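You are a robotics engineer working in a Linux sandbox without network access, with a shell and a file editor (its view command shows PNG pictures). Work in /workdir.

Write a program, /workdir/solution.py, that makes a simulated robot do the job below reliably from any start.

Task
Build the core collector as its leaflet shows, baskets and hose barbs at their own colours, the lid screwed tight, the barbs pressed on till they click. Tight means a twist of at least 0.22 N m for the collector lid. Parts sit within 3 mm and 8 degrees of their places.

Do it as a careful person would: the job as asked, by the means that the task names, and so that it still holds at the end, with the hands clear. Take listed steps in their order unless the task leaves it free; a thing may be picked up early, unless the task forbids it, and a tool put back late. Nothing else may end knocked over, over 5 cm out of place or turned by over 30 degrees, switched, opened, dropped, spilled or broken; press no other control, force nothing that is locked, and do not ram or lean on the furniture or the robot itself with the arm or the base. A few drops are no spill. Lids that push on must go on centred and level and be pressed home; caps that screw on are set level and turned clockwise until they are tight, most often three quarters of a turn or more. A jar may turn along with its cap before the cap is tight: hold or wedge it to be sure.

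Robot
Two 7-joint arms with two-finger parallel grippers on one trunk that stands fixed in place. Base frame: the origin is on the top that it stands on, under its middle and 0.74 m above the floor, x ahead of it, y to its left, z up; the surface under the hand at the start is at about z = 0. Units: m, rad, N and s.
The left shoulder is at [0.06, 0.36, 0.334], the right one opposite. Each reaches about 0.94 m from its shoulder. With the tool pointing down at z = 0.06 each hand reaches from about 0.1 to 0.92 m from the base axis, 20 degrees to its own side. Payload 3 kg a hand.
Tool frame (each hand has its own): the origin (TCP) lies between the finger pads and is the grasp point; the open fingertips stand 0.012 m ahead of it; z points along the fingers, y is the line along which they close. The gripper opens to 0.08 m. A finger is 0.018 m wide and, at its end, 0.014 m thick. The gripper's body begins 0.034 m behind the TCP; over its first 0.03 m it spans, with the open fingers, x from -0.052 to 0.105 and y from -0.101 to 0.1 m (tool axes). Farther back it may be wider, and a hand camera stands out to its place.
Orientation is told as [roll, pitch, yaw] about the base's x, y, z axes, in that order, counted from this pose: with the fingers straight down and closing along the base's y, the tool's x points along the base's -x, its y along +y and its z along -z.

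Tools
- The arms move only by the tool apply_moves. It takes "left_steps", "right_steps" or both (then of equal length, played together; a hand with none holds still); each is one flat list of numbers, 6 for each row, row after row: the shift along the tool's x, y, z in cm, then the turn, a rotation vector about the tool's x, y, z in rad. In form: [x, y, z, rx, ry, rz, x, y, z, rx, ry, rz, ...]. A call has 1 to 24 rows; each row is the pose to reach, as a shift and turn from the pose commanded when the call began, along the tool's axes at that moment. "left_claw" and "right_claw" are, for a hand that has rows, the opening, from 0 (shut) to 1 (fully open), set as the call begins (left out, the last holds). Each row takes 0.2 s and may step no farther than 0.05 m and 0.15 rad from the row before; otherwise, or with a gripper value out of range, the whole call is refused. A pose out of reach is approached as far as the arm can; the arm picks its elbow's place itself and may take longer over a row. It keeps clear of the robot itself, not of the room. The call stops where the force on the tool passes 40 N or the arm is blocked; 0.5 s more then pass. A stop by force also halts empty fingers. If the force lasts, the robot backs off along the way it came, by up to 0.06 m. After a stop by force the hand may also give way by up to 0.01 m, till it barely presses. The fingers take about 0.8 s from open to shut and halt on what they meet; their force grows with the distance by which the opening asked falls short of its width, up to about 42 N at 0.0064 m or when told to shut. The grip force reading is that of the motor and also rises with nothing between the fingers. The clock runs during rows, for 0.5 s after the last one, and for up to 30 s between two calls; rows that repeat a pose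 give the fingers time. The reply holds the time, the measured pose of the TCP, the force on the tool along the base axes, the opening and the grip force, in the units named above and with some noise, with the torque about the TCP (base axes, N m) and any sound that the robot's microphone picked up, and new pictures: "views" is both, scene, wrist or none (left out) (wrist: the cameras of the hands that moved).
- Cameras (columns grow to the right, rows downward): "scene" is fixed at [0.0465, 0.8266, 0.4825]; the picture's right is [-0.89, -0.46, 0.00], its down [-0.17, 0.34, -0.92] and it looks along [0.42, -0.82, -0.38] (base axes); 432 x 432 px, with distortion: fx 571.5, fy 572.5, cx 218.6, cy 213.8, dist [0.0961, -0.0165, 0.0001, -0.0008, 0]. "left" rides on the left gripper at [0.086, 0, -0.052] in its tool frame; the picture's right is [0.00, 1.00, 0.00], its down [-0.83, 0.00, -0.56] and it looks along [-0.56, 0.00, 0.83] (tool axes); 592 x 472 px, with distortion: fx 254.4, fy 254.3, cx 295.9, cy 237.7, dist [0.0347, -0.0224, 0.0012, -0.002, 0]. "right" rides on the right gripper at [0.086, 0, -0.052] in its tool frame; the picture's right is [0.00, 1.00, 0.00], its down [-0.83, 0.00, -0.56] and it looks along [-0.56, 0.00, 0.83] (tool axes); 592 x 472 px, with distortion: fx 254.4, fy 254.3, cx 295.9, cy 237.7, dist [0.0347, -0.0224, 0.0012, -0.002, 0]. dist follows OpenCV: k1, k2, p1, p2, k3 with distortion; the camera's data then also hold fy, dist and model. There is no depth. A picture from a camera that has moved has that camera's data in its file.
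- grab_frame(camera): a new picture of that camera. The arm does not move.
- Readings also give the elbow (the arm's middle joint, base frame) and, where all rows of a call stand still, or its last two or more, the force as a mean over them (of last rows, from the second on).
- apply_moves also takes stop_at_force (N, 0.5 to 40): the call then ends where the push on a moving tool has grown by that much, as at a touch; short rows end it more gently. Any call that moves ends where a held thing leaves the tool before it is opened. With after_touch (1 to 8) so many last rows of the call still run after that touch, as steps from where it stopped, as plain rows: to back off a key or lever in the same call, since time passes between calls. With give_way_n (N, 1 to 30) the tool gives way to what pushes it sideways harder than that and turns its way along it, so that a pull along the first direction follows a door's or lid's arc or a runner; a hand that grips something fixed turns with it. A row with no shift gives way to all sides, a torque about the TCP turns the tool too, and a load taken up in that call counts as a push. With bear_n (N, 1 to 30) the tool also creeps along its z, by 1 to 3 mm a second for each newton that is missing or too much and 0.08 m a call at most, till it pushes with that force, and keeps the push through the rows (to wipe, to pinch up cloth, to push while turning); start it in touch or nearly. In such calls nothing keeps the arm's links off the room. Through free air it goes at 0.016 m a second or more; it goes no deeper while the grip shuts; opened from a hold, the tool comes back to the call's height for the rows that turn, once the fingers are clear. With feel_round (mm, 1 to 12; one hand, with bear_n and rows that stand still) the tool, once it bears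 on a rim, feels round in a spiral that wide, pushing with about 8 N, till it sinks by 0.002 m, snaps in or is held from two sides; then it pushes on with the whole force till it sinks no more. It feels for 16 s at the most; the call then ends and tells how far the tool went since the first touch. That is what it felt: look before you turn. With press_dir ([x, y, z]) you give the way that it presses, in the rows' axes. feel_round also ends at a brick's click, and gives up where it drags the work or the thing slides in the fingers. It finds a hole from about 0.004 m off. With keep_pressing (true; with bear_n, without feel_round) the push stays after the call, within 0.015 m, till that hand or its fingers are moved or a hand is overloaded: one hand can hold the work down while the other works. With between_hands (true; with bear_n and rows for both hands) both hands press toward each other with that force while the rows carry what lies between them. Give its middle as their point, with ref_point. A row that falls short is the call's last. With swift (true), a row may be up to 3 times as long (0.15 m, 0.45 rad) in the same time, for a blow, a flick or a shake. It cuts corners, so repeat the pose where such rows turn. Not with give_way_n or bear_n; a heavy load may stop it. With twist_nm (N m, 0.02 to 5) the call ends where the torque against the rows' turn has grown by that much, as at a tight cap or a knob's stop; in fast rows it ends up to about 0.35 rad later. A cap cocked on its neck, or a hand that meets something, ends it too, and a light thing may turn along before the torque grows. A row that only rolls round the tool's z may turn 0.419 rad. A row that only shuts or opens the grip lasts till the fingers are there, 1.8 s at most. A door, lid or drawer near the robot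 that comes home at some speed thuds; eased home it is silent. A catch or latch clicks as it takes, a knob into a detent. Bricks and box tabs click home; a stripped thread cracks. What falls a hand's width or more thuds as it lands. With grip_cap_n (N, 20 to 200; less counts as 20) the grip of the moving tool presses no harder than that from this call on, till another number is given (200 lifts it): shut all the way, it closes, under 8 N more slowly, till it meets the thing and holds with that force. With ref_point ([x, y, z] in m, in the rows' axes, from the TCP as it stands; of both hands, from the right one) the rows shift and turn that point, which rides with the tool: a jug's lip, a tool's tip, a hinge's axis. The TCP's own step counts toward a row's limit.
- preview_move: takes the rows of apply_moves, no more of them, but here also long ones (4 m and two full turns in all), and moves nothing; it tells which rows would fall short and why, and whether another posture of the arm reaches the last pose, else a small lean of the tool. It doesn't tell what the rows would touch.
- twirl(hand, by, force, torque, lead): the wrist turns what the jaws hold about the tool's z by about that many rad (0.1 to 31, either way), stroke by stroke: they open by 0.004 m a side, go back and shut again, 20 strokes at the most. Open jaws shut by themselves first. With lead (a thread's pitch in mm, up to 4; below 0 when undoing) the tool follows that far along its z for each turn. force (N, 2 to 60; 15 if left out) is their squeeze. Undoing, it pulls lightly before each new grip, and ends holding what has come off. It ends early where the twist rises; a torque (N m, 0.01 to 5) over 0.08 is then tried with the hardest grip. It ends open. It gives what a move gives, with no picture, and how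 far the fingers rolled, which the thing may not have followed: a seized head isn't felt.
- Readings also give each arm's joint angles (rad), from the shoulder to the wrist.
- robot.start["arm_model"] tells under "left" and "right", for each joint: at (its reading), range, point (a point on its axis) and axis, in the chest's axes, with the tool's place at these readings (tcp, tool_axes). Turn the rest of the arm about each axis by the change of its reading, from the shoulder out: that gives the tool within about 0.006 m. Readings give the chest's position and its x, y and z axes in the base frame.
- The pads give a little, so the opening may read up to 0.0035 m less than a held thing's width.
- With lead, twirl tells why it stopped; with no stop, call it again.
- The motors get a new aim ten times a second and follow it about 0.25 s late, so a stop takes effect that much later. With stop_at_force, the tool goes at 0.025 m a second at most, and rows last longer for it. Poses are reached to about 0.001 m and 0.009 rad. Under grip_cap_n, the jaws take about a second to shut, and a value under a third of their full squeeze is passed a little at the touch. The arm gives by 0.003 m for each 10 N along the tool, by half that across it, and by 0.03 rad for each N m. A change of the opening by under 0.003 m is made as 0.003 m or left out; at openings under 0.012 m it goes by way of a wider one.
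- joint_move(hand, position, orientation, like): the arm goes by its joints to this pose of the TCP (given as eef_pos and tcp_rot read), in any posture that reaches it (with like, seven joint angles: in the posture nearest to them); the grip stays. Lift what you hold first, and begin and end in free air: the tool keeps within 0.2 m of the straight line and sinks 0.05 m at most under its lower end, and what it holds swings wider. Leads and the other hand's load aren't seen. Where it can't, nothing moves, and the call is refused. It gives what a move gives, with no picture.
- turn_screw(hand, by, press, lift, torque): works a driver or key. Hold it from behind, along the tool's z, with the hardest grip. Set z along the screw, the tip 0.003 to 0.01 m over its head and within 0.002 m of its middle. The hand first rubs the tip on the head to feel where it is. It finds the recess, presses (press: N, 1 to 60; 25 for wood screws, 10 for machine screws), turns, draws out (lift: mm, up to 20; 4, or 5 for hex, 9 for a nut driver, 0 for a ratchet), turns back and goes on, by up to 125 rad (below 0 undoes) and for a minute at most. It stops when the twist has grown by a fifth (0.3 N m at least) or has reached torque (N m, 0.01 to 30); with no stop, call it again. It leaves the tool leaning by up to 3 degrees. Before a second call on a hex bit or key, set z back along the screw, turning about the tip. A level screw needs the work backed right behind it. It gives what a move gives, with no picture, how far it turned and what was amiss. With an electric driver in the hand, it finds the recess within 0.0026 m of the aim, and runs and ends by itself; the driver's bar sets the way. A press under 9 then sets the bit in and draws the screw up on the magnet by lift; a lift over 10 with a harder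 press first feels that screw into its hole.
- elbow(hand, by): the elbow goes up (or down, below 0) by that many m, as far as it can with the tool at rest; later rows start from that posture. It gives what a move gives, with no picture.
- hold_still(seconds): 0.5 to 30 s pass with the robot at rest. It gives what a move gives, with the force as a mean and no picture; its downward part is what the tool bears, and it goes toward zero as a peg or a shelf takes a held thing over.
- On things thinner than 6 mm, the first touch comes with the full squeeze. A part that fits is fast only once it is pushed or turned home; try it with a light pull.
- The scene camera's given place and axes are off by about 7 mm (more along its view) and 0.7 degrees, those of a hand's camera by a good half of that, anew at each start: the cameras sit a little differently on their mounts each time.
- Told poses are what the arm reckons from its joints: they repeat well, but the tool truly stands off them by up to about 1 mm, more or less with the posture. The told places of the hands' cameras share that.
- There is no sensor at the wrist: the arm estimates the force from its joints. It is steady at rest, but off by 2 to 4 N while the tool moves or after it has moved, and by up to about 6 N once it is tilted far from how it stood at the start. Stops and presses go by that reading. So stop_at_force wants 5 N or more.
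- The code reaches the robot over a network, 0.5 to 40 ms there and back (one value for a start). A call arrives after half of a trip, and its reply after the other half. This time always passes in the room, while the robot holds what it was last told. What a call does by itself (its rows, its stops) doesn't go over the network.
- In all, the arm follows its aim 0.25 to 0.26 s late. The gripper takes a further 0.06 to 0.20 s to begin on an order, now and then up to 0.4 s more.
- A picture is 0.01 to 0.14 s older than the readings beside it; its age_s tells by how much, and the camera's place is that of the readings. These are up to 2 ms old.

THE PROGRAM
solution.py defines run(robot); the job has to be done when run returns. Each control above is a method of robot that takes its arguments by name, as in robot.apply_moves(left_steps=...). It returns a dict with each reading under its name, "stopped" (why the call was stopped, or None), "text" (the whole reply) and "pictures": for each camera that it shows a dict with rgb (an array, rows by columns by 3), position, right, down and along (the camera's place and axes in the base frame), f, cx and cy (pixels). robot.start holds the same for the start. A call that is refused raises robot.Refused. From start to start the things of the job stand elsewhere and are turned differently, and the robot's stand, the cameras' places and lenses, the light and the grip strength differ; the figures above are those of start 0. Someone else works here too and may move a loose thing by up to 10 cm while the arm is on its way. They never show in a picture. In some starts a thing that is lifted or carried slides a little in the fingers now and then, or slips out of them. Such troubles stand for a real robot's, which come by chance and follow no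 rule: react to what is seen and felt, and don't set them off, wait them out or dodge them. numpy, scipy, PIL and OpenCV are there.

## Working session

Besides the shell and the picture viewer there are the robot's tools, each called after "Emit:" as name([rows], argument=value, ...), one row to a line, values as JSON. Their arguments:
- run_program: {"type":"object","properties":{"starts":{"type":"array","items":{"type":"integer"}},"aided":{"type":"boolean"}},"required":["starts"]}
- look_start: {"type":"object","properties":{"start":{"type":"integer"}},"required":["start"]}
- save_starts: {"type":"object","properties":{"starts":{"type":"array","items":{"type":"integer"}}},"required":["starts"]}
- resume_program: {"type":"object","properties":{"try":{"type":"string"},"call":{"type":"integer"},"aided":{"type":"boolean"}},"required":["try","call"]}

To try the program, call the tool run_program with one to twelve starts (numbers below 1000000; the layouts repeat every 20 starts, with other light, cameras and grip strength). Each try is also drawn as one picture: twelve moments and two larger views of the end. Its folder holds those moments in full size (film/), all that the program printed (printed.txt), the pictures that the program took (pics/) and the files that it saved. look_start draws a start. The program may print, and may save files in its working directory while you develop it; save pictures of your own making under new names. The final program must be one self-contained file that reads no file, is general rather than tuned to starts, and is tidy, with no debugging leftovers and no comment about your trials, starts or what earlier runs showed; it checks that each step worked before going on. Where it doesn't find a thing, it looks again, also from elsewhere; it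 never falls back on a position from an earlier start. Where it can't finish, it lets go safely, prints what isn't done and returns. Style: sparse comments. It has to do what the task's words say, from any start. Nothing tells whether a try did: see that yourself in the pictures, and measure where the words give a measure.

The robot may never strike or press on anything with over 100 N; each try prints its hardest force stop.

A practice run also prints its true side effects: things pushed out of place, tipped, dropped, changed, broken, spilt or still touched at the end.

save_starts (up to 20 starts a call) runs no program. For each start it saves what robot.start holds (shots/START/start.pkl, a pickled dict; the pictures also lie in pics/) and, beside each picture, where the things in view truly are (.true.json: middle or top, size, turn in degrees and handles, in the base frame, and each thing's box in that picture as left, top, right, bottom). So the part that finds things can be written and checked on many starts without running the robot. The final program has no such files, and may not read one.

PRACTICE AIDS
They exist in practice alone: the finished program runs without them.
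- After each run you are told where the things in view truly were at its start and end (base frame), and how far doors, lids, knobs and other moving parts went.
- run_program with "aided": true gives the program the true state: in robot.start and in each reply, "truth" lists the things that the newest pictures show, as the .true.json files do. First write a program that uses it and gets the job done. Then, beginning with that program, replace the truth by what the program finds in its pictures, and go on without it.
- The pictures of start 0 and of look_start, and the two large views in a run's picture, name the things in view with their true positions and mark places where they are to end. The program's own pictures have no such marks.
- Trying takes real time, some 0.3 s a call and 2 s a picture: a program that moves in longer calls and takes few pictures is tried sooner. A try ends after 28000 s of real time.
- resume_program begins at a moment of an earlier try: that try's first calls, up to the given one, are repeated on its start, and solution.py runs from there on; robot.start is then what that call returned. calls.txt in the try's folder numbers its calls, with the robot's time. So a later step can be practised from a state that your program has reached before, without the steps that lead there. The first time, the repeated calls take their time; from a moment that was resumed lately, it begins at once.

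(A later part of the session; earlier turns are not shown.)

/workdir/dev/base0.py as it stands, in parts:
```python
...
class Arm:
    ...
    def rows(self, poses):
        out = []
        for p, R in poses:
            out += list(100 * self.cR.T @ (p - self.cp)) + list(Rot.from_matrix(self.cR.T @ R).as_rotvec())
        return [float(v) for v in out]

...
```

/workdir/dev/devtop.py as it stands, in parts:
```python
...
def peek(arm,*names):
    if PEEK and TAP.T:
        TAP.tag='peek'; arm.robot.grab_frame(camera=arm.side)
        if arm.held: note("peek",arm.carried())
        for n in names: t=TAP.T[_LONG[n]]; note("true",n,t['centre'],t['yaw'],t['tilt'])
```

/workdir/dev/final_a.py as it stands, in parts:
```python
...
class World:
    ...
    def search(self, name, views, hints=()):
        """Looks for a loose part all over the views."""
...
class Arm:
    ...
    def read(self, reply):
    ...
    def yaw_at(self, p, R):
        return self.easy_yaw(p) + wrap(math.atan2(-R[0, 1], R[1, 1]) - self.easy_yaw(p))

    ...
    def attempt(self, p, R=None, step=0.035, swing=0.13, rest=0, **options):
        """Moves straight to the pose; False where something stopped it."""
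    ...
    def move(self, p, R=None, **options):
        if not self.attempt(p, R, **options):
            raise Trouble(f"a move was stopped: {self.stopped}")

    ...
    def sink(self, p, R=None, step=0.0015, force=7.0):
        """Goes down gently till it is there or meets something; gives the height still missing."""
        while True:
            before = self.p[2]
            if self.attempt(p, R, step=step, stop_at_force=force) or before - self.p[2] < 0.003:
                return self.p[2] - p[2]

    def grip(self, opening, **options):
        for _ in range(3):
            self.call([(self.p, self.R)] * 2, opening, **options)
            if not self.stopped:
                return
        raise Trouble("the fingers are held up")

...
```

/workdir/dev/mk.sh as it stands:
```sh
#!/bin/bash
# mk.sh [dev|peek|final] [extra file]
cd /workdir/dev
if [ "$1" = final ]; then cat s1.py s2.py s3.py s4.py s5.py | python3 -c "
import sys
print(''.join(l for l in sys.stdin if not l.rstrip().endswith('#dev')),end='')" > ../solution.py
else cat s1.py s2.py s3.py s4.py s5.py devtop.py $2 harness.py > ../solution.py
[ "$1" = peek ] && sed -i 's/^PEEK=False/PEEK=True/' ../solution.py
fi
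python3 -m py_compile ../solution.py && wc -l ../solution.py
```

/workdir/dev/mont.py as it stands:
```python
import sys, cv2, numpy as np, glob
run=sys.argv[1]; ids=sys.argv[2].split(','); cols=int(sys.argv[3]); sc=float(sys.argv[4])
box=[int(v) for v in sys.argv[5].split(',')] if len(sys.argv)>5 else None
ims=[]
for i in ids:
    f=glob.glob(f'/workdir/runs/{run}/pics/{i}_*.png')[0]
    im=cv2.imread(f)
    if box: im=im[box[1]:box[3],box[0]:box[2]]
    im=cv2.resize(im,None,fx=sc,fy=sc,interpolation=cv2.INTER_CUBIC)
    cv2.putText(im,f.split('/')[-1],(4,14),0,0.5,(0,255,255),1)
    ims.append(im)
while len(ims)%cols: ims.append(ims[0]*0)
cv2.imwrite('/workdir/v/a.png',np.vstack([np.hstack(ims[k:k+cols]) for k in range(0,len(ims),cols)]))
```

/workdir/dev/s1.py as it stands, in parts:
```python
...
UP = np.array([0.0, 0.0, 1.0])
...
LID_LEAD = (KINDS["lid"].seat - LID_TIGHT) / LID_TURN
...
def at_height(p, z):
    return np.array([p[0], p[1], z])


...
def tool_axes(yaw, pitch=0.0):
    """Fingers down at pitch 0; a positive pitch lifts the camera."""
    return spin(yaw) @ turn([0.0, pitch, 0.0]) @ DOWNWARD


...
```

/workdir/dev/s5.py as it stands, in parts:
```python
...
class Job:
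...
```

```bash
cd /workdir; n=$(grep -n "plan lid" runs/033_start6105/log.txt | head -1 | cut -d: -f1); sed -n "$n,+62p" runs/033_start6105/log.txt | grep -v picture | cut -c1-250; python3 dev/mont.py 032_start6105 372,375,384,387 4 0.9 110,60,490,472
```

```text
   # plan lid(418.1,-175.0,8.0 t0 y-170 |e 0.1,-0.0,0.0 T0 Y-170) left 0.6 [0.0,0.0,50.5] 0.048 goal [269.9,50.2,51.0]
332 t462.2 apply_moves left rows1 {} p[0.2695, 0.0494, 0.1302] r[0.004, 0.003, -1.475] F[0.5, -0.1, 0.9] M[-0.03, 0.0, -0.05] w0.0126 g0.2 q[0.2, -0.1, 0.9, 2.8, 0.2, 0.4, -0.6]
      > left joints allow a turn about the tool's z of: [2.967, -3.316]
333 t463.1 apply_moves left rows2 {} p[0.2693, 0.0497, 0.1632] r[0.004, 0.003, -1.477] F[-0.6, -0.4, 0.8] M[-0.22, -0.44, -0.19] w0.0126 g0.1 q[0.2, -0.3, 0.8, 2.8, 0.3, 0.6, -0.7]
      > left joints allow a turn about the tool's z of: [3.142, -3.316]
334 t465.4 apply_moves left rows8 {'left_claw': 0.6} p[0.4192, -0.1744, 0.1629] r[0.002, 0.005, -0.99] F[-0.7, 0.3, 0.6] M[-0.33, -0.21, -0.06] w0.0475 g0.1 q[0.4, 0.6, 0.7, 1.8, -0.5, 0.9, 0.3]
      > left joints allow a turn about the tool's z of: [4.189, -2.094]
335 t466.2 apply_moves left rows1 {'views': 'wrist'} p[0.4192, -0.1742, 0.1632] r[0.002, 0.003, -0.99] F[-0.6, 0.4, 0.6] M[-0.35, -0.2, -0.06] w0.0475 g0.0 q[0.4, 0.6, 0.7, 1.8, -0.5, 0.9, 0.3]
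      > left joints allow a turn about the tool's z of: [4.189, -2.094]
336 t467.5 apply_moves left rows4 {} p[0.4182, -0.1753, 0.099] r[0.0, -0.004, -0.999] F[0.5, -1.9, 1.6] M[0.13, -0.13, -0.09] w0.0475 g0.1 q[0.4, 0.7, 0.6, 1.8, -0.5, 0.8, 0.3]
      > left joints allow a turn about the tool's z of: [4.189, -2.618]
337 t468.2 apply_moves left rows1 {'views': 'wrist'} p[0.4182, -0.1753, 0.0989] r[0.0, -0.005, -0.999] F[0.5, -1.8, 1.3] M[0.12, -0.13, -0.08] w0.0475 g0.1 q[0.4, 0.7, 0.6, 1.8, -0.5, 0.8, 0.3]
      > left joints allow a turn about the tool's z of: [4.189, -2.618]
   # best lid(417.9,-175.2,8.0 t0 y-170 |e -0.1,-0.2,0.0 T0 Y-170) 0.76
   # best lid(417.8,-175.2,8.0 t0 y-170 |e -0.2,-0.2,0.0 T0 Y-170) 0.77
338 t469.4 apply_moves left rows1 {} p[0.4182, -0.1753, 0.099] r[0.0, -0.005, -0.999] F[0.4, -1.9, 1.4] M[0.13, -0.14, -0.08] w0.0475 g0.0 q[0.4, 0.7, 0.6, 1.8, -0.5, 0.8, 0.3]
      > left joints allow a turn about the tool's z of: [4.189, -2.618]
339 t471.6 apply_moves left rows8 {'stop_at_force': 8} p[0.4171, -0.1755, 0.0685] r[-0.005, 0.003, -0.998] F[0.2, -1.0, 2.2] M[-0.01, -0.16, 0.05] w0.0475 g0.0 q[0.5, 0.8, 0.6, 1.8, -0.6, 0.7, 0.3]
      > left joints allow a turn about the tool's z of: [4.189, -2.618]
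340 t473.3 apply_moves left rows6 {'stop_at_force': 7.0} p[0.4179, -0.1753, 0.0585] r[0.003, 0.002, -1.007] F[0.6, -0.3, 1.2] M[-0.03, -0.12, -0.1] w0.0475 g0.0 q[0.5, 0.8, 0.5, 1.8, -0.6, 0.7, 0.3]
      > left joints allow a turn about the tool's z of: [4.189, -2.618]
341 t475.1 apply_moves left rows2 {'left_claw': 0.0} p[0.4179, -0.1751, 0.0585] r[0.003, 0.002, -1.009] F[0.7, -0.4, 1.7] M[-0.14, -0.15, -0.1] w0.0311 g34.3 q[0.5, 0.8, 0.5, 1.8, -0.6, 0.7, 0.3]
      > left joints allow a turn about the tool's z of: [4.189, -2.618]
342 t476.9 apply_moves left rows6 {'stop_at_force': 12} p[0.4177, -0.1749, 0.0879] r[0.003, 0.002, -1.007] F[0.6, -1.4, -2.1] M[-0.02, -0.13, 0.08] w0.0311 g34.2 q[0.5, 0.7, 0.6, 1.8, -0.5, 0.8, 0.3]
      > left joints allow a turn about the tool's z of: [4.189, -2.618]
343 t478.0 apply_moves left rows3 {} p[0.4182, -0.1752, 0.1304] r[0.003, 0.002, -1.007] F[0.9, -0.8, -0.3] M[0.04, -0.06, 0.02] w0.0311 g35.0 q[0.4, 0.6, 0.6, 1.8, -0.5, 0.8, 0.3]
      > left joints allow a turn about the tool's z of: [4.189, -2.618]
344 t478.8 apply_moves left rows1 {} p[0.4181, -0.1753, 0.1364] r[0.003, 0.002, -1.007] F[-0.5, -1.5, -1.7] M[0.12, -0.13, -0.03] w0.0311 g34.8 q[0.4, 0.6, 0.6, 1.8, -0.5, 0.8, 0.3]
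      > left joints allow a turn about the tool's z of: [4.189, -2.618]
345 t480.8 apply_moves left rows7 {} p[0.2908, 0.011, 0.1372] r[0.0, 0.002, -1.08] F[-0.1, -0.5, -0.7] M[-0.08, -0.36, 0.06] w0.0311 g34.5 q[0.0, 0.0, 1.0, 2.7, -0.0, 0.5, -0.1]
      > left joints allow a turn about the tool's z of: [3.491, -2.094]
346 t481.6 apply_moves left rows1 {'views': 'wrist'} p[0.2908, 0.0111, 0.1369] r[0.0, 0.002, -1.08] F[0.0, -0.9, -1.2] M[-0.07, -0.37, 0.06] w0.0311 g34.3 q[0.0, 0.0, 0.9, 2.7, -0.0, 0.5, -0.1]
      > left joints allow a turn about the tool's z of: [3.491, -2.094]
   # hold lid(290.7,11.0,86.4 t0 y-174 |e -0.2,0.0,0.4 T0 Y-174) fit lid(291.4,9.9,85.8 t1 y-174 |e 0.4,-0.8,-0.2 T0 Y-174) [0.68,0.67] 1.1 [-1.3,0.1,0.6]
   # follow cup(269.8,49.8,8.0 t0 |e -0.2,-0.2,0.0 T0 Y0) 1.0 0.36
347 t482.9 apply_moves left rows3 {} p[0.2698, 0.0497, 0.1373] r[0.0, 0.002, -1.08] F[-0.3, -1.2, -1.0] M[-0.15, -0.17, 0.03] w0.0311 g34.2 q[0.1, -0.2, 0.9, 2.8, 0.3, 0.5, -0.3]
      > left joints allow a turn about the tool's z of: [3.491, -2.967]
348 t484.6 apply_moves left rows6 {'stop_at_force': 8} p[0.2699, 0.0498, 0.1141] r[0.0, 0.002, -1.08] F[0.4, -1.0, 0.9] M[-0.13, -0.2, -0.08] w0.0311 g34.9 q[0.0, -0.0, 1.0, 2.8, 0.1, 0.4, -0.2]
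      > left joints allow a turn about the tool's z of: [3.491, -2.967]
349 t485.4 apply_moves left rows1 {'views': 'wrist'} p[0.2699, 0.0498, 0.1142] r[0.0, 0.002, -1.08] F[0.4, -1.0, 0.9] M[-0.12, -0.19, -0.08] w0.0311 g35.5 q[0.0, -0.0, 1.0, 2.8, 0.1, 0.4, -0.2]
      > left joints allow a turn about the tool's z of: [3.491, -2.967]
   # hold lid(269.8,49.7,63.7 t0 y-174 |e -0.1,-0.3,-0.3 T0 Y-174) fit lid(269.8,49.2,63.3 t1 y-174 |e 0.0,-0.7,-0.7 T0 Y-174) [0.73,0.71] 0.6 [-0.4,-0.3,0.4]
350 t486.4 apply_moves left rows2 {'stop_at_force': 8} p[0.2696, 0.0501, 0.1103] r[0.009, 0.0, -1.08] F[-0.9, -0.7, 1.0] M[-0.12, -0.28, -0.09] w0.0311 g35.0 q[0.0, -0.0, 1.0, 2.8, 0.0, 0.3, -0.1]
      > left joints allow a turn about the tool's z of: [3.491, -2.967]
351 t487.1 apply_moves left rows1 {'stop_at_force': 8} p[0.2699, 0.05, 0.109] r[0.004, 0.009, -1.087] F[-0.6, -0.1, -0.9] M[-0.18, -0.32, -0.05] w0.0311 g34.9 q[0.0, -0.0, 1.0, 2.8, 0.0, 0.4, -0.1]
      > left joints allow a turn about the tool's z of: [3.491, -2.094]
352 t488.0 apply_moves left rows2 {'stop_at_force': 8} p[0.2697, 0.0496, 0.1059] r[0.004, -0.002, -1.081] F[-0.5, -1.0, 0.7] M[-0.15, -0.43, 0.02] w0.0311 g34.7 q[0.0, 0.0, 1.0, 2.8, -0.0, 0.3, -0.1]
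      > left joints allow a turn about the tool's z of: [4.363, -2.094]
   # entry lid(269.9,49.4,55.4 t0 y-174 |e -0.2,-0.5,-0.6 T0 Y-174) aim [269.8,49.8,51.0]
   # peek lid(269.9,49.4,55.4 t0 y-174 |e -0.2,-0.5,-0.6 T0 Y-174)
354 t489.7 apply_moves left rows4 {'stop_at_force': 7} p[0.2697, 0.0503, 0.1013] r[-0.005, 0.002, -1.079] F[4.0, -2.1, -16.9] M[-0.12, -0.22, -0.01] w0.0311 g35.6 q[0.0, 0.0, 0.9, 2.8, -0.1, 0.3, -0.0]
      > left joints allow a turn about the tool's z of: [4.363, -2.094] | stopped in row 4 (left hand): the force on the tool changed by as much as was asked; the commanded pose now lies on the row's line, as far along as the tool got
355 t490.4 apply_moves left rows1 {'stop_at_force': 7} p[0.2696, 0.0504, 0.1012] r[-0.002, 0.0, -1.083] F[2.4, 2.2, 0.8] M[0.06, 0.17, -0.01] w0.0311 g34.6 q[0.0, 0.0, 0.9, 2.8, -0.1, 0.3, -0.0]
      > left joints allow a turn about the tool's z of: [4.363, -2.094] | stopped in row 1 (left hand): the force on the tool changed by as much as was asked; the commanded pose now lies on the row's line, as far along as the tool got
   # sunk lid(269.4,50.1,50.7 t0 y-174 |e -0.5,-0.7,-0.3 T0 Y-174) [2.4,2.2,0.8]
   # peek lid(269.4,50.1,50.7 t0 y-174 |e -0.5,-0.7,-0.3 T0 Y-174)
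357 t492.0 apply_moves left rows2 {'left_claw': 0.55} p[0.27, 0.0502, 0.101] r[-0.007, 0.003, -1.08] F[-0.9, -1.5, 2.4] M[0.06, -0.19, -0.05] w0.0443 g0.1 q[0.0, 0.0, 0.9, 2.8, -0.1, 0.3, -0.1]
```

View /workdir/v/a.png

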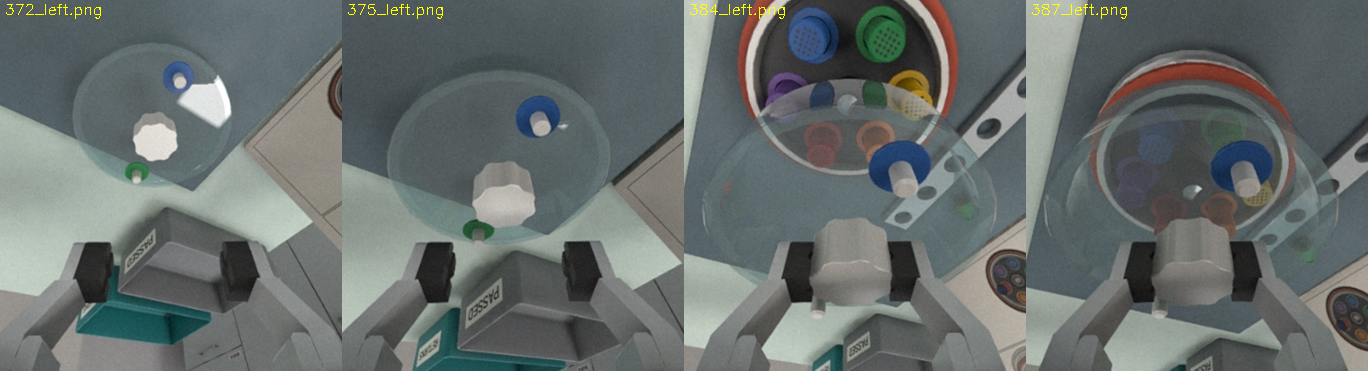

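```bash
cd /workdir; for f in runs/0[12]*/log.txt runs/03*/log.txt; do n=$(grep -c "passed its limit" $f); [ $n -gt 0 ] && echo "$f $n $(grep -o 'passed its limit at [0-9]* N' $f | awk '{printf $5" "}')"; done; cat > dev/scr.py <<'E'
import re,sys
# compact listing of the lid phase
for run in sys.argv[1:]:
    L=open(f'/workdir/runs/{run}/log.txt').read().splitlines(); print('==',run)
    on=not any('# entry lid' in l for l in L)
    for l in L:
        if '# entry lid' in l: on=True
        if on and 'done lid' in l: break
        if not on: continue
        m=re.match(r'(\d+) t(\S+) apply_moves (\w)\w+ rows(\d+) (\{.*?\}) p(\[.*?\]) r(\[.*?\]) F(\[.*?\]) M(\[.*?\]) w(\S+) g(\S+)',l)
        if m:
            p=[round(x*1e3,1) for x in eval(m[6])]; o=eval(m[5]); k='stroke' if 'twist_nm' in o else 'sink' if 'stop_at_force' in o else ('grip%.1f'%(80*[v for a,v in o.items() if 'claw' in a][0])) if any('claw' in a for a in o) else 'move'
            if k!='move': print(m[1],m[2],k,m[4],p,'y%.2f'%eval(m[7])[2],m[8].replace(' ',''),'w%.1f'%(float(m[10])*1e3),'g'+m[11])
        elif 'stopped in' in l: print('    >',re.search(r'stopped in (row \d+).*?: (.{0,50})',l).groups())
        elif '# true' in l: print('    ',l.strip()[7:])
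E
python3 dev/scr.py 033_start6105
```

```text
runs/018_start4/log.txt 1 48 
runs/018_start7/log.txt 1 54 
runs/019_start17/log.txt 1 40 
runs/019_start5/log.txt 2 46 43 
runs/019_start9/log.txt 1 40 
runs/025_start19/log.txt 1 40 
runs/025_start3/log.txt 1 40 
runs/025_start6/log.txt 8 45 49 42 43 51 47 46 41 
runs/030_start134/log.txt 1 40 
runs/030_start135/log.txt 1 40 
runs/030_start139/log.txt 1 40 
runs/036_start6105/log.txt 2 74 94 
== 033_start6105
354 489.7 sink 4 [269.7, 50.3, 101.3] y-1.08 [4.0,-2.1,-16.9] w31.1 g35.6
    > ('row 4', 'the force on the tool changed by as much as was as')
355 490.4 sink 1 [269.6, 50.4, 101.2] y-1.08 [2.4,2.2,0.8] w31.1 g34.6
    > ('row 1', 'the force on the tool changed by as much as was as')
357 492.0 grip44.0 2 [270.0, 50.2, 101.0] y-1.08 [-0.9,-1.5,2.4] w44.3 g0.1
360 494.6 grip32.5 2 [269.9, 50.2, 100.9] y-1.08 [1.0,-1.0,1.2] w32.2 g0.8
361 498.8 stroke 18 [269.8, 51.2, 99.4] y2.92 [-0.5,3.9,1.8] w32.8 g2.2
     lid [0.27,0.052,0.076] -33.0 0
     cup [0.27,0.052,0.038] -93.0 0
363 500.4 grip44.0 2 [269.9, 51.4, 99.3] y2.92 [-1.6,-1.0,0.9] w44.3 g0.0
366 505.4 grip32.5 2 [269.8, 51.4, 99.6] y-0.23 [-0.2,0.9,1.8] w32.8 g1.8
367 512.0 stroke 24 [270.1, 51.5, 97.6] y3.04 [-1.4,2.4,2.6] w32.8 g1.9
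368 512.8 stroke 1 [269.6, 51.7, 98.1] y2.92 [-0.4,2.4,1.0] w32.9 g2.6
     lid [0.27,0.052,0.075] 153.0 0
     cup [0.27,0.052,0.038] -93.0 0
370 514.0 grip44.0 2 [269.8, 50.6, 97.9] y2.92 [-0.1,-0.9,1.0] w43.9 g0.1
373 519.1 grip32.5 2 [270.2, 51.3, 98.9] y-0.23 [2.7,1.7,-0.6] w32.9 g1.1
374 520.2 stroke 24 [270.2, 51.2, 98.7] y-0.41 [-0.5,-0.6,-0.1] w32.6 g0.2
    > ('row 3', 'the torque grew by the amount asked; the commanded')
     lid [0.27,0.052,0.075] 137.0 0
     cup [0.27,0.052,0.038] -93.0 0
376 521.4 grip44.0 2 [270.1, 51.2, 98.7] y-0.41 [-0.8,-0.9,0.1] w43.6 g0.0
379 524.4 grip0.0 2 [270.3, 51.4, 97.8] y-0.42 [1.5,3.2,2.8] w31.7 g27.4
380 531.3 stroke 24 [270.0, 51.1, 97.5] y-1.12 [0.4,0.4,1.4] w31.5 g27.3
     lid [0.27,0.052,0.075] 96.0 0
     cup [0.27,0.052,0.038] -93.0 0
382 532.5 grip44.0 2 [270.0, 51.1, 97.5] y-1.12 [0.6,0.3,0.9] w43.6 g0.1
385 535.5 grip0.0 2 [269.9, 51.0, 97.1] y-1.12 [0.1,-0.6,1.5] w31.5 g27.3
386 540.9 stroke 24 [269.6, 51.0, 96.7] y-1.82 [-0.4,3.1,1.1] w31.1 g26.3
     lid [0.27,0.052,0.074] 54.0 0
     cup [0.27,0.052,0.038] -93.0 0
388 542.5 grip44.0 2 [269.6, 51.0, 96.6] y-1.82 [0.2,-0.4,1.4] w44.3 g0.0
391 545.5 grip0.0 2 [269.3, 49.8, 97.8] y-1.82 [1.5,-2.8,1.0] w31.3 g27.2
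392 552.5 stroke 24 [268.4, 50.4, 97.0] y-2.52 [-6.0,3.6,2.6] w31.1 g27.8
     lid [0.27,0.052,0.074] 13.0 0
     cup [0.27,0.052,0.038] -93.0 0
394 553.6 grip44.0 2 [268.9, 49.4, 96.8] y-2.52 [-1.0,0.4,0.6] w44.3 g0.1
397 556.7 grip0.0 2 [269.5, 51.0, 97.7] y-2.52 [-5.5,3.0,4.1] w31.1 g27.7
398 562.0 stroke 24 [269.4, 51.3, 97.0] y3.06 [-5.0,7.0,8.7] w31.1 g27.2
     lid [0.27,0.051,0.074] -27.0 0
     cup [0.27,0.051,0.038] -93.0 0
400 563.6 grip44.0 2 [269.4, 51.3, 97.0] y3.06 [-0.6,-0.6,1.5] w44.3 g0.0
403 569.0 grip0.0 2 [270.1, 51.3, 97.0] y-0.09 [1.9,3.1,2.1] w31.1 g28.0
404 576.7 stroke 24 [270.1, 51.2, 96.7] y-0.73 [0.7,0.0,1.7] w31.1 g27.6
    > ('row 23', 'the torque grew by the amount asked; the commanded')
     lid [0.27,0.051,0.073] -64.0 0
     cup [0.27,0.051,0.038] -93.0 0
406 577.9 grip44.0 2 [270.1, 51.2, 96.7] y-0.73 [0.2,-0.8,1.3] w44.3 g0.0
409 581.1 grip0.0 2 [270.0, 51.1, 96.7] y-0.73 [-0.2,-0.1,1.4] w31.1 g28.4
410 585.4 stroke 24 [270.0, 51.0, 96.4] y-1.23 [-1.1,-1.5,0.8] w31.1 g28.0
    > ('row 19', 'the torque grew by the amount asked; the commanded')
     lid [0.27,0.051,0.073] -93.0 0
     cup [0.27,0.051,0.038] -93.0 0
412 586.5 grip44.0 2 [270.0, 51.0, 96.4] y-1.23 [-0.9,-1.4,0.2] w44.3 g0.0
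415 589.6 grip0.0 2 [270.5, 50.0, 96.4] y-1.23 [1.0,0.4,1.8] w31.1 g28.0
416 590.5 stroke 24 [270.4, 50.1, 96.4] y-1.24 [-0.7,-0.4,2.0] w31.1 g27.2
    > ('row 2', 'the torque grew by the amount asked; the commanded')
     lid [0.27,0.051,0.073] -94.0 0
     cup [0.27,0.051,0.038] -93.0 0
418 591.6 grip44.0 2 [270.4, 50.1, 96.3] y-1.23 [-1.5,-0.9,1.7] w44.3 g0.0
```

```bash
cd /workdir; for r in 018_start4 018_start7 019_start17 019_start5 019_start9 025_start19 025_start3 025_start6 030_start134 030_start135 030_start139; do echo "== $r"; grep -B1 "passed its limit" runs/$r/log.txt | grep -v "^--" | sed -E 's/left joints allow.*\] \|//; s/right joints allow.*\] \|//; s/ q\[.*//; s/apply_moves //; s/ M\[[^]]*\]//; s/\(the readings.*//; s/the force on the tool passed its limit//' | cut -c1-190; done; python3 dev/scr.py 025_start6 | head -70
```

```text
== 018_start4
491 t729.6 left rows2 {'left_claw': 0.55} p[0.2409, -0.0202, 0.097] r[0.012, -0.023, -1.883] F[-1.6, 1.6, 1.0] w0.0437 g0.1
      >  stops so far: 1, the hardest at 48 N | stopped in row 1 (left hand):  at 48 N 
== 018_start7
520 t770.9 right rows18 {'stop_at_force': 28} p[0.1982, -0.0374, 0.0954] r[0.0, -0.002, 0.794] F[-0.1, -2.1, 5.1] w0.0162 g32.1
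      >  heard: snap | stops so far: 1, the hardest at 54 N | stopped in row 11 (right hand):  at 54 N 
== 019_start17
362 t527.4 right rows24 {'twist_nm': 0.3} p[0.2695, 0.0983, 0.0983] r[0.0, -0.005, 2.28] F[0.5, -1.1, 1.4] w0.0311 g28.8
      >  stops so far: 1, the hardest at 40 N | stopped in row 5 (right hand):  at 40 N 
== 019_start5
344 t475.1 left rows24 {'twist_nm': 0.3} p[0.2713, 0.0526, 0.0999] r[-0.003, -0.004, -1.909] F[2.2, 2.8, 0.5] w0.0311 g42.4
      >  stops so far: 1, the hardest at 46 N | stopped in row 19 (left hand):  at 46 N 
351 t488.0 left rows8 {'twist_nm': 0.3} p[0.27, 0.0524, 0.0984] r[-0.001, 0.003, 2.925] F[2.1, 0.5, -0.1] w0.0311 g41.5
      >  stops so far: 2, the hardest at 46 N | stopped in row 8 (left hand):  at 43 N 
== 019_start9
521 t713.3 right rows1 {} p[0.2702, 0.0022, 0.1277] r[0.002, -0.002, 2.367] F[1.8, -0.5, -0.3] w0.0 g0.1
      >  heard: snap | stops so far: 1, the hardest at 40 N | stopped in row 1 (right hand):  at 40 N 
== 025_start19
451 t677.9 left rows6 {'stop_at_force': 7} p[0.3003, 0.0535, 0.0666] r[-0.002, -0.002, -0.565] F[-0.3, -0.4, -1.7] w0.0048 g31.0
      >  stops so far: 1, the hardest at 40 N | stopped in row 6 (left hand):  at 40 N 
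== 025_start3
660 t981.6 right rows1 {} p[0.2699, -0.0458, 0.1272] r[0.005, -0.002, 2.351] F[0.1, -0.4, 1.1] w0.0 g0.2
      >  heard: snap | stops so far: 1, the hardest at 40 N | stopped in row 1 (right hand):  at 40 N 
== 025_start6
734 t1085.1 left rows2 {'left_claw': 0.0} p[0.27, 0.0509, 0.0961] r[-0.002, 0.0, -1.178] F[4.0, 0.0, -0.3] w0.0311 g42.0
      >  stops so far: 1, the hardest at 45 N | stopped in row 2 (left hand):  at 45 N 
735 t1085.8 left rows2 {'left_claw': 0.0} p[0.2705, 0.0512, 0.0959] r[-0.004, 0.002, -1.18] F[5.3, 2.0, 1.2] w0.0311 g41.5
      >  stops so far: 2, the hardest at 49 N | stopped in row 1 (left hand):  at 49 N 
736 t1086.3 left rows2 {'left_claw': 0.0} p[0.2711, 0.0514, 0.0959] r[-0.012, 0.003, -1.178] F[4.5, -1.2, -4.9] w0.0311 g42.2
      >  stops so far: 3, the hardest at 49 N | stopped in row 1 (left hand):  at 42 N 
737 t1088.3 left rows2 {'left_claw': 0.4637} p[0.2717, 0.0519, 0.0957] r[-0.011, 0.002, -1.176] F[2.5, 0.9, -0.2] w0.0314 g1.3
      >  stops so far: 4, the hardest at 49 N | stopped in row 1 (left hand):  at 43 N 
746 t1100.5 left rows2 {'left_claw': 0.0} p[0.2718, 0.0526, 0.0953] r[-0.01, 0.002, -1.168] F[5.5, -3.4, -8.5] w0.0311 g42.4
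      >  stops so far: 5, the hardest at 51 N | stopped in row 2 (left hand):  at 51 N 
747 t1101.1 left rows2 {'left_claw': 0.0} p[0.2719, 0.0529, 0.095] r[-0.01, 0.003, -1.169] F[-4.5, 11.8, 27.3] w0.0311 g41.7
      >  stops so far: 6, the hardest at 51 N | stopped in row 1 (left hand):  at 47 N 
748 t1102.1 left rows2 {'left_claw': 0.0} p[0.272, 0.0536, 0.0951] r[-0.01, 0.005, -1.168] F[2.3, 0.9, 1.2] w0.0311 g42.1
      >  stops so far: 7, the hardest at 51 N | stopped in row 2 (left hand):  at 46 N 
749 t1102.7 left rows2 {'left_claw': 0.4637} p[0.2719, 0.0532, 0.0953] r[-0.008, 0.004, -1.171] F[0.6, -0.4, 1.3] w0.0412 g0.1
      >  stops so far: 8, the hardest at 51 N | stopped in row 1 (left hand):  at 41 N 
== 030_start134
312 t429.1 left rows6 {'stop_at_force': 7} p[0.3024, 0.0534, 0.0668] r[-0.005, 0.003, -0.576] F[-1.1, -1.8, 1.0] w0.0044 g40.0
      >  stops so far: 1, the hardest at 40 N | stopped in row 6 (left hand):  at 40 N 
== 030_start135
330 t450.3 left rows6 {'stop_at_force': 7} p[0.3003, 0.0539, 0.0663] r[0.009, -0.003, -0.571] F[2.3, -0.9, 0.4] w0.0046 g37.2
      >  stops so far: 1, the hardest at 40 N | stopped in row 6 (left hand):  at 40 N 
== 030_start139
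359 t463.2 left rows6 {'stop_at_force': 7} p[0.3005, 0.054, 0.0662] r[-0.009, 0.0, -0.573] F[-1.2, 0.7, 0.7] w0.0047 g38.3
      >  stops so far: 1, the hardest at 40 N | stopped in row 6 (left hand):  at 40 N 
== 025_start6
510 757.8 sink 5 [269.5, 49.8, 101.4] y2.06 [1.4,0.4,-3.4] w31.1 g41.4
    > ('row 5', 'the force on the tool changed by as much as was as')
511 758.9 sink 1 [269.6, 49.8, 101.4] y2.06 [0.6,-0.7,0.1] w31.1 g41.8
    > ('row 1', 'the force on the tool changed by as much as was as')
513 760.0 grip44.0 2 [269.9, 50.0, 101.5] y2.06 [2.3,-0.2,0.4] w44.0 g0.1
516 762.6 grip32.5 2 [269.8, 49.9, 101.3] y2.06 [2.0,0.1,-0.2] w32.2 g0.1
517 765.9 stroke 14 [269.7, 49.4, 100.6] y0.28 [0.1,-3.5,-1.2] w32.8 g3.0
     lid [0.27,0.05,0.077] 1.0 0
     cup [0.27,0.05,0.038] -90.0 0
519 767.0 grip44.0 2 [269.3, 49.7, 100.7] y0.29 [0.2,-0.9,-0.7] w43.7 g0.0
522 772.1 grip32.5 2 [269.9, 49.6, 100.3] y-2.87 [2.1,-1.3,-0.5] w32.8 g1.2
523 777.6 stroke 24 [269.5, 49.3, 98.6] y0.40 [0.8,-0.6,-0.9] w32.5 g41.2
524 778.3 stroke 1 [269.5, 49.4, 98.5] y0.28 [-3.4,-3.2,1.6] w32.5 g41.5
     lid [0.27,0.05,0.075] -177.0 0
     cup [0.27,0.05,0.038] -90.0 0
526 779.8 grip44.0 2 [269.5, 49.4, 98.5] y0.28 [0.4,-0.6,0.4] w44.5 g0.1
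529 785.2 grip32.5 2 [269.7, 49.5, 99.2] y-2.86 [1.4,-1.1,-0.4] w32.5 g40.9
    > ('row 2', 'the held thing left the tool; the commanded pose i')
530 786.1 grip32.5 2 [269.7, 49.5, 99.2] y-2.86 [1.3,-1.0,-0.2] w32.5 g41.1
531 791.4 stroke 24 [269.5, 49.4, 97.4] y0.41 [0.8,-0.9,-0.8] w32.5 g41.1
532 792.1 stroke 1 [269.5, 49.4, 97.3] y0.29 [-0.3,-0.5,0.0] w32.5 g40.8
     lid [0.27,0.05,0.074] 3.0 0
     cup [0.27,0.05,0.038] -90.0 0
534 793.3 grip44.0 2 [269.5, 49.4, 97.3] y0.29 [-0.1,-0.4,-0.1] w44.5 g0.0
537 798.2 grip32.5 2 [270.0, 49.5, 97.2] y-2.86 [1.0,-1.4,0.4] w32.5 g41.0
538 798.8 stroke 9 [270.0, 49.5, 97.2] y-2.96 [-0.1,0.1,1.7] w32.5 g41.1
    > ('row 1', 'the held thing left the tool; the commanded pose i')
     lid [0.27,0.05,0.074] -3.0 0
     cup [0.27,0.05,0.038] -90.0 0
540 799.9 grip44.0 2 [270.0, 49.5, 97.1] y-2.96 [0.8,0.1,0.9] w44.5 g0.0
543 802.8 grip0.0 2 [269.8, 49.8, 96.7] y-2.96 [1.0,-3.0,2.0] w32.8 g24.8
544 808.1 stroke 24 [269.8, 49.7, 96.4] y2.62 [2.1,-3.7,2.6] w32.8 g24.7
     lid [0.27,0.05,0.073] -43.0 0
     cup [0.27,0.05,0.038] -90.0 0
546 809.3 grip44.0 2 [269.5, 50.4, 96.8] y2.62 [0.0,-0.5,0.7] w43.7 g0.0
549 812.2 grip0.0 2 [269.1, 50.0, 96.9] y2.62 [1.2,-0.9,0.1] w32.5 g24.6
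550 817.5 stroke 24 [269.4, 50.2, 96.5] y1.93 [3.0,1.3,-0.6] w32.5 g24.3
     lid [0.27,0.05,0.073] -83.0 0
     cup [0.27,0.05,0.038] -90.0 0
552 818.7 grip44.0 2 [269.3, 50.2, 96.5] y1.92 [2.5,1.6,0.6] w43.7 g0.1
555 821.8 grip0.0 2 [269.5, 49.9, 96.5] y1.93 [0.5,-0.7,-0.1] w32.5 g24.8
556 823.3 stroke 24 [269.5, 49.9, 96.4] y1.82 [0.9,-0.8,0.2] w32.5 g24.6
    > ('row 5', 'the torque grew by the amount asked; the commanded')
     lid [0.27,0.05,0.073] -90.0 0
     cup [0.27,0.05,0.038] -90.0 0
558 824.4 grip44.0 2 [269.5, 49.9, 96.4] y1.83 [1.2,-0.7,-0.2] w43.4 g0.0
561 827.3 grip0.0 2 [269.5, 49.9, 96.5] y1.83 [1.3,-0.3,0.8] w32.5 g24.5
562 828.2 stroke 24 [269.5, 50.0, 96.5] y1.82 [1.0,0.8,0.8] w32.5 g24.6
    > ('row 2', 'the torque grew by the amount asked; the commanded')
     lid [0.27,0.05,0.073] -90.0 0
     cup [0.27,0.05,0.038] -90.0 0
564 829.3 grip44.0 2 [269.5, 50.0, 96.4] y1.83 [1.4,0.5,0.3] w44.5 g0.1
```

```bash
cd /workdir/dev; cat > x2.py <<'E'

def run(robot):
    job = Job(robot); arm = job.arm = job.arms[SIDE]
    def st(tag_): print(tag_, np.round(arm.p*1e3,1), np.round(arm.force,1), 'w%.1f' % (arm.width*1e3), 'g', robot.last[arm.side+'_grasp_force'], (arm.stopped or '')[:70].replace('(left hand): the force on the tool',''), [l for l in robot.last['text'].splitlines() if l.startswith('stops')])
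    st('start'); robot.grab_frame(camera="scene"); peek(arm, "lid", "cup")
    arm.grip(0.0, grip_cap_n=20); st('cap20')
    arm.sink(at_height(arm.p, 0.1005), step=0.0015, force=7); st('sunk')
    axis, y0 = arm.p, arm.yaw_at(arm.p, arm.R)
    def go(a, swing):
        n = hard = 0
        for _ in range(12):
            ok = arm.attempt(axis - LID_LEAD * a * UP, tool_axes(y0 - a), swing=swing, stop_at_force=12)
            if ok: break
            n += 1; hard += 'limit' in arm.stopped
        return n, hard
    print('in', go(2.2, 0.13)); st('in')
    for cap, swing in VARIANTS:
        arm.grip(0.044); arm.move(axis - LID_LEAD * 2.2 * UP, tool_axes(y0 - 2.2)); arm.grip(0.0, grip_cap_n=cap)
        res = [go(a, swing) for a in (0.6, 2.2) * 3]
        peek(arm, "lid", "cup"); st(f'cap {cap} swing {swing} {res} cup {robot.T["collector cup"]["centre"][:2]}')
    arm.grip(0.044); arm.move(arm.p + 0.035 * UP, step=0.006)
SIDE = 0
VARIANTS = [(20, 0.13), (24, 0.13), (28, 0.13), (20, 0.06), (28, 0.06), (200, 0.13), (20, 0.13)]
E
./mk.sh peek x2.py
```

```text
1638 ../solution.py
```

Emit:
resume_program(try="032_start6105", call=347, aided=true)

```text
start 6105: the program ran to its end; ended at 917 s after 408 calls; force stops 0; side effects: none; picture: runs/037_start6105/film.png
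truly, at the start (base frame, m): sieve disc middle [0.238, 0.277, 0.019], turned 31.0 degrees; basket carousel middle [0.392, 0.252, 0.02], turned -87.0 degrees; red core basket middle [0.39, 0.03, 0.031], turned -90.0 degrees; orange core basket middle [0.328, 0.161, 0.031], turned -102.0 degrees; yellow core basket middle [0.341, -0.069, 0.031], turned -178.0 degrees; green core basket middle [0.39, 0.11, 0.031], turned -90.0 degrees; blue core basket middle [0.303, -0.042, 0.031], turned -86.0 degrees; purple core basket middle [0.39, 0.07, 0.031], turned -90.0 degrees; seal ring middle [0.265, -0.155, 0.012], turned -90.0 degrees; collector lid middle [0.418, -0.175, 0.035], turned 100.0 degrees; vacuum hose barb middle [0.435, 0.109, 0.017], turned 163.0 degrees; probe hose barb middle [0.442, -0.007, 0.017], turned -34.0 degrees; core collector leaflet middle [0.62, 0.05, 0.133], turned -90.0 degrees; yellow sorting bin middle [0.6, 0.445, 0.028], turned -90.0 degrees; grey sorting bin middle [0.6, -0.345, 0.028], turned -90.0 degrees; core collector board middle [0.345, 0.05, 0.009], turned -90.0 degrees
truly, at the end (base frame, m): basket carousel middle [0.257, 0.05, 0.054], turned -85.0 degrees; red core basket middle [0.261, 0.015, 0.047], turned -84.0 degrees; orange core basket middle [0.29, 0.035, 0.047], turned -95.0 degrees; yellow core basket middle [0.286, 0.071, 0.047], turned -142.0 degrees; green core basket middle [0.254, 0.086, 0.047], turned -84.0 degrees; blue core basket middle [0.224, 0.065, 0.047], turned -79.0 degrees; purple core basket middle [0.228, 0.029, 0.047], turned -129.0 degrees; seal ring middle [0.257, 0.05, 0.042], turned -67.0 degrees; collector lid middle [0.257, 0.05, 0.077], turned 103.0 degrees; vacuum hose barb middle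 [0.435, 0.106, 0.016], turned -107.0 degrees; probe hose barb middle [0.441, -0.01, 0.016], turned -123.0 degrees; collector cup middle [0.257, 0.05, 0.038], turned -84.0 degrees; core collector board middle [0.345, 0.049, 0.009], turned -90.0 degrees; core collector leaflet middle [0.62, 0.05, 0.133], turned -90.0 degrees
start [270.1  50.5 106.9] [ 0.3 -1.  -0.9] w31.1 g 35.3  []
cap20 [270.   50.6 106.7] [ 0.3 -1.  -0.8] w31.1 g 21.3  []
sunk [269.7  50.8 100.8] [-4.9  1.6  9.8] w31.3 g 21.7 stopped in row 1  changed by as much []
in (12, 0)
in [268.9  56.8  99.3] [-5.4  5.5  9. ] w31.3 g 22.8 stopped in row 1  changed by as much []
cap 20 swing 0.13 [(12, 0), (12, 0), (12, 0), (12, 0), (12, 0), (12, 0)] cup [0.265, 0.054] [266.9  54.4  99.1] [-5.3  2.9  7.9] w31.3 g 19.9 stopped in row 1  changed by as much []
cap 24 swing 0.13 [(12, 0), (12, 0), (12, 0), (0, 0), (12, 0), (12, 0)] cup [0.263, 0.051] [269.9  51.8  97.7] [ 2.3 -3.4 -0.4] w31.3 g 18.9 stopped in row 1  changed by as much []
cap 28 swing 0.13 [(12, 0), (3, 0), (12, 0), (12, 0), (12, 0), (12, 0)] cup [0.262, 0.053] [267.   58.4  96.9] [ 2.9 -0.8  1. ] w31.3 g 22.9 stopped in row 1  changed by as much []
cap 20 swing 0.06 [(12, 0), (2, 0), (12, 0), (2, 0), (12, 0), (0, 0)] cup [0.261, 0.053] [268.6  51.5  98.9] [-4.6  1.5  0.4] w32.2 g 20.6  []
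cap 28 swing 0.06 [(12, 0), (0, 0), (12, 0), (1, 0), (12, 0), (0, 0)] cup [0.261, 0.052] [269.8  50.5  99.5] [-2.4 -1.8  0.4] w31.7 g 25.7  []
cap 200 swing 0.13 [(12, 0), (0, 0), (12, 0), (1, 0), (12, 0), (0, 0)] cup [0.259, 0.051] [268.8  49.2  99.5] [-5.4 -5.9  0.2] w31.1 g 35.3  []
cap 20 swing 0.13 [(12, 0), (1, 0), (12, 0), (0, 0), (12, 0), (1, 0)] cup [0.257, 0.05] [269.1  48.1  99.8] [-3.7 -6.2  0.1] w31.3 g 17.6  []
```

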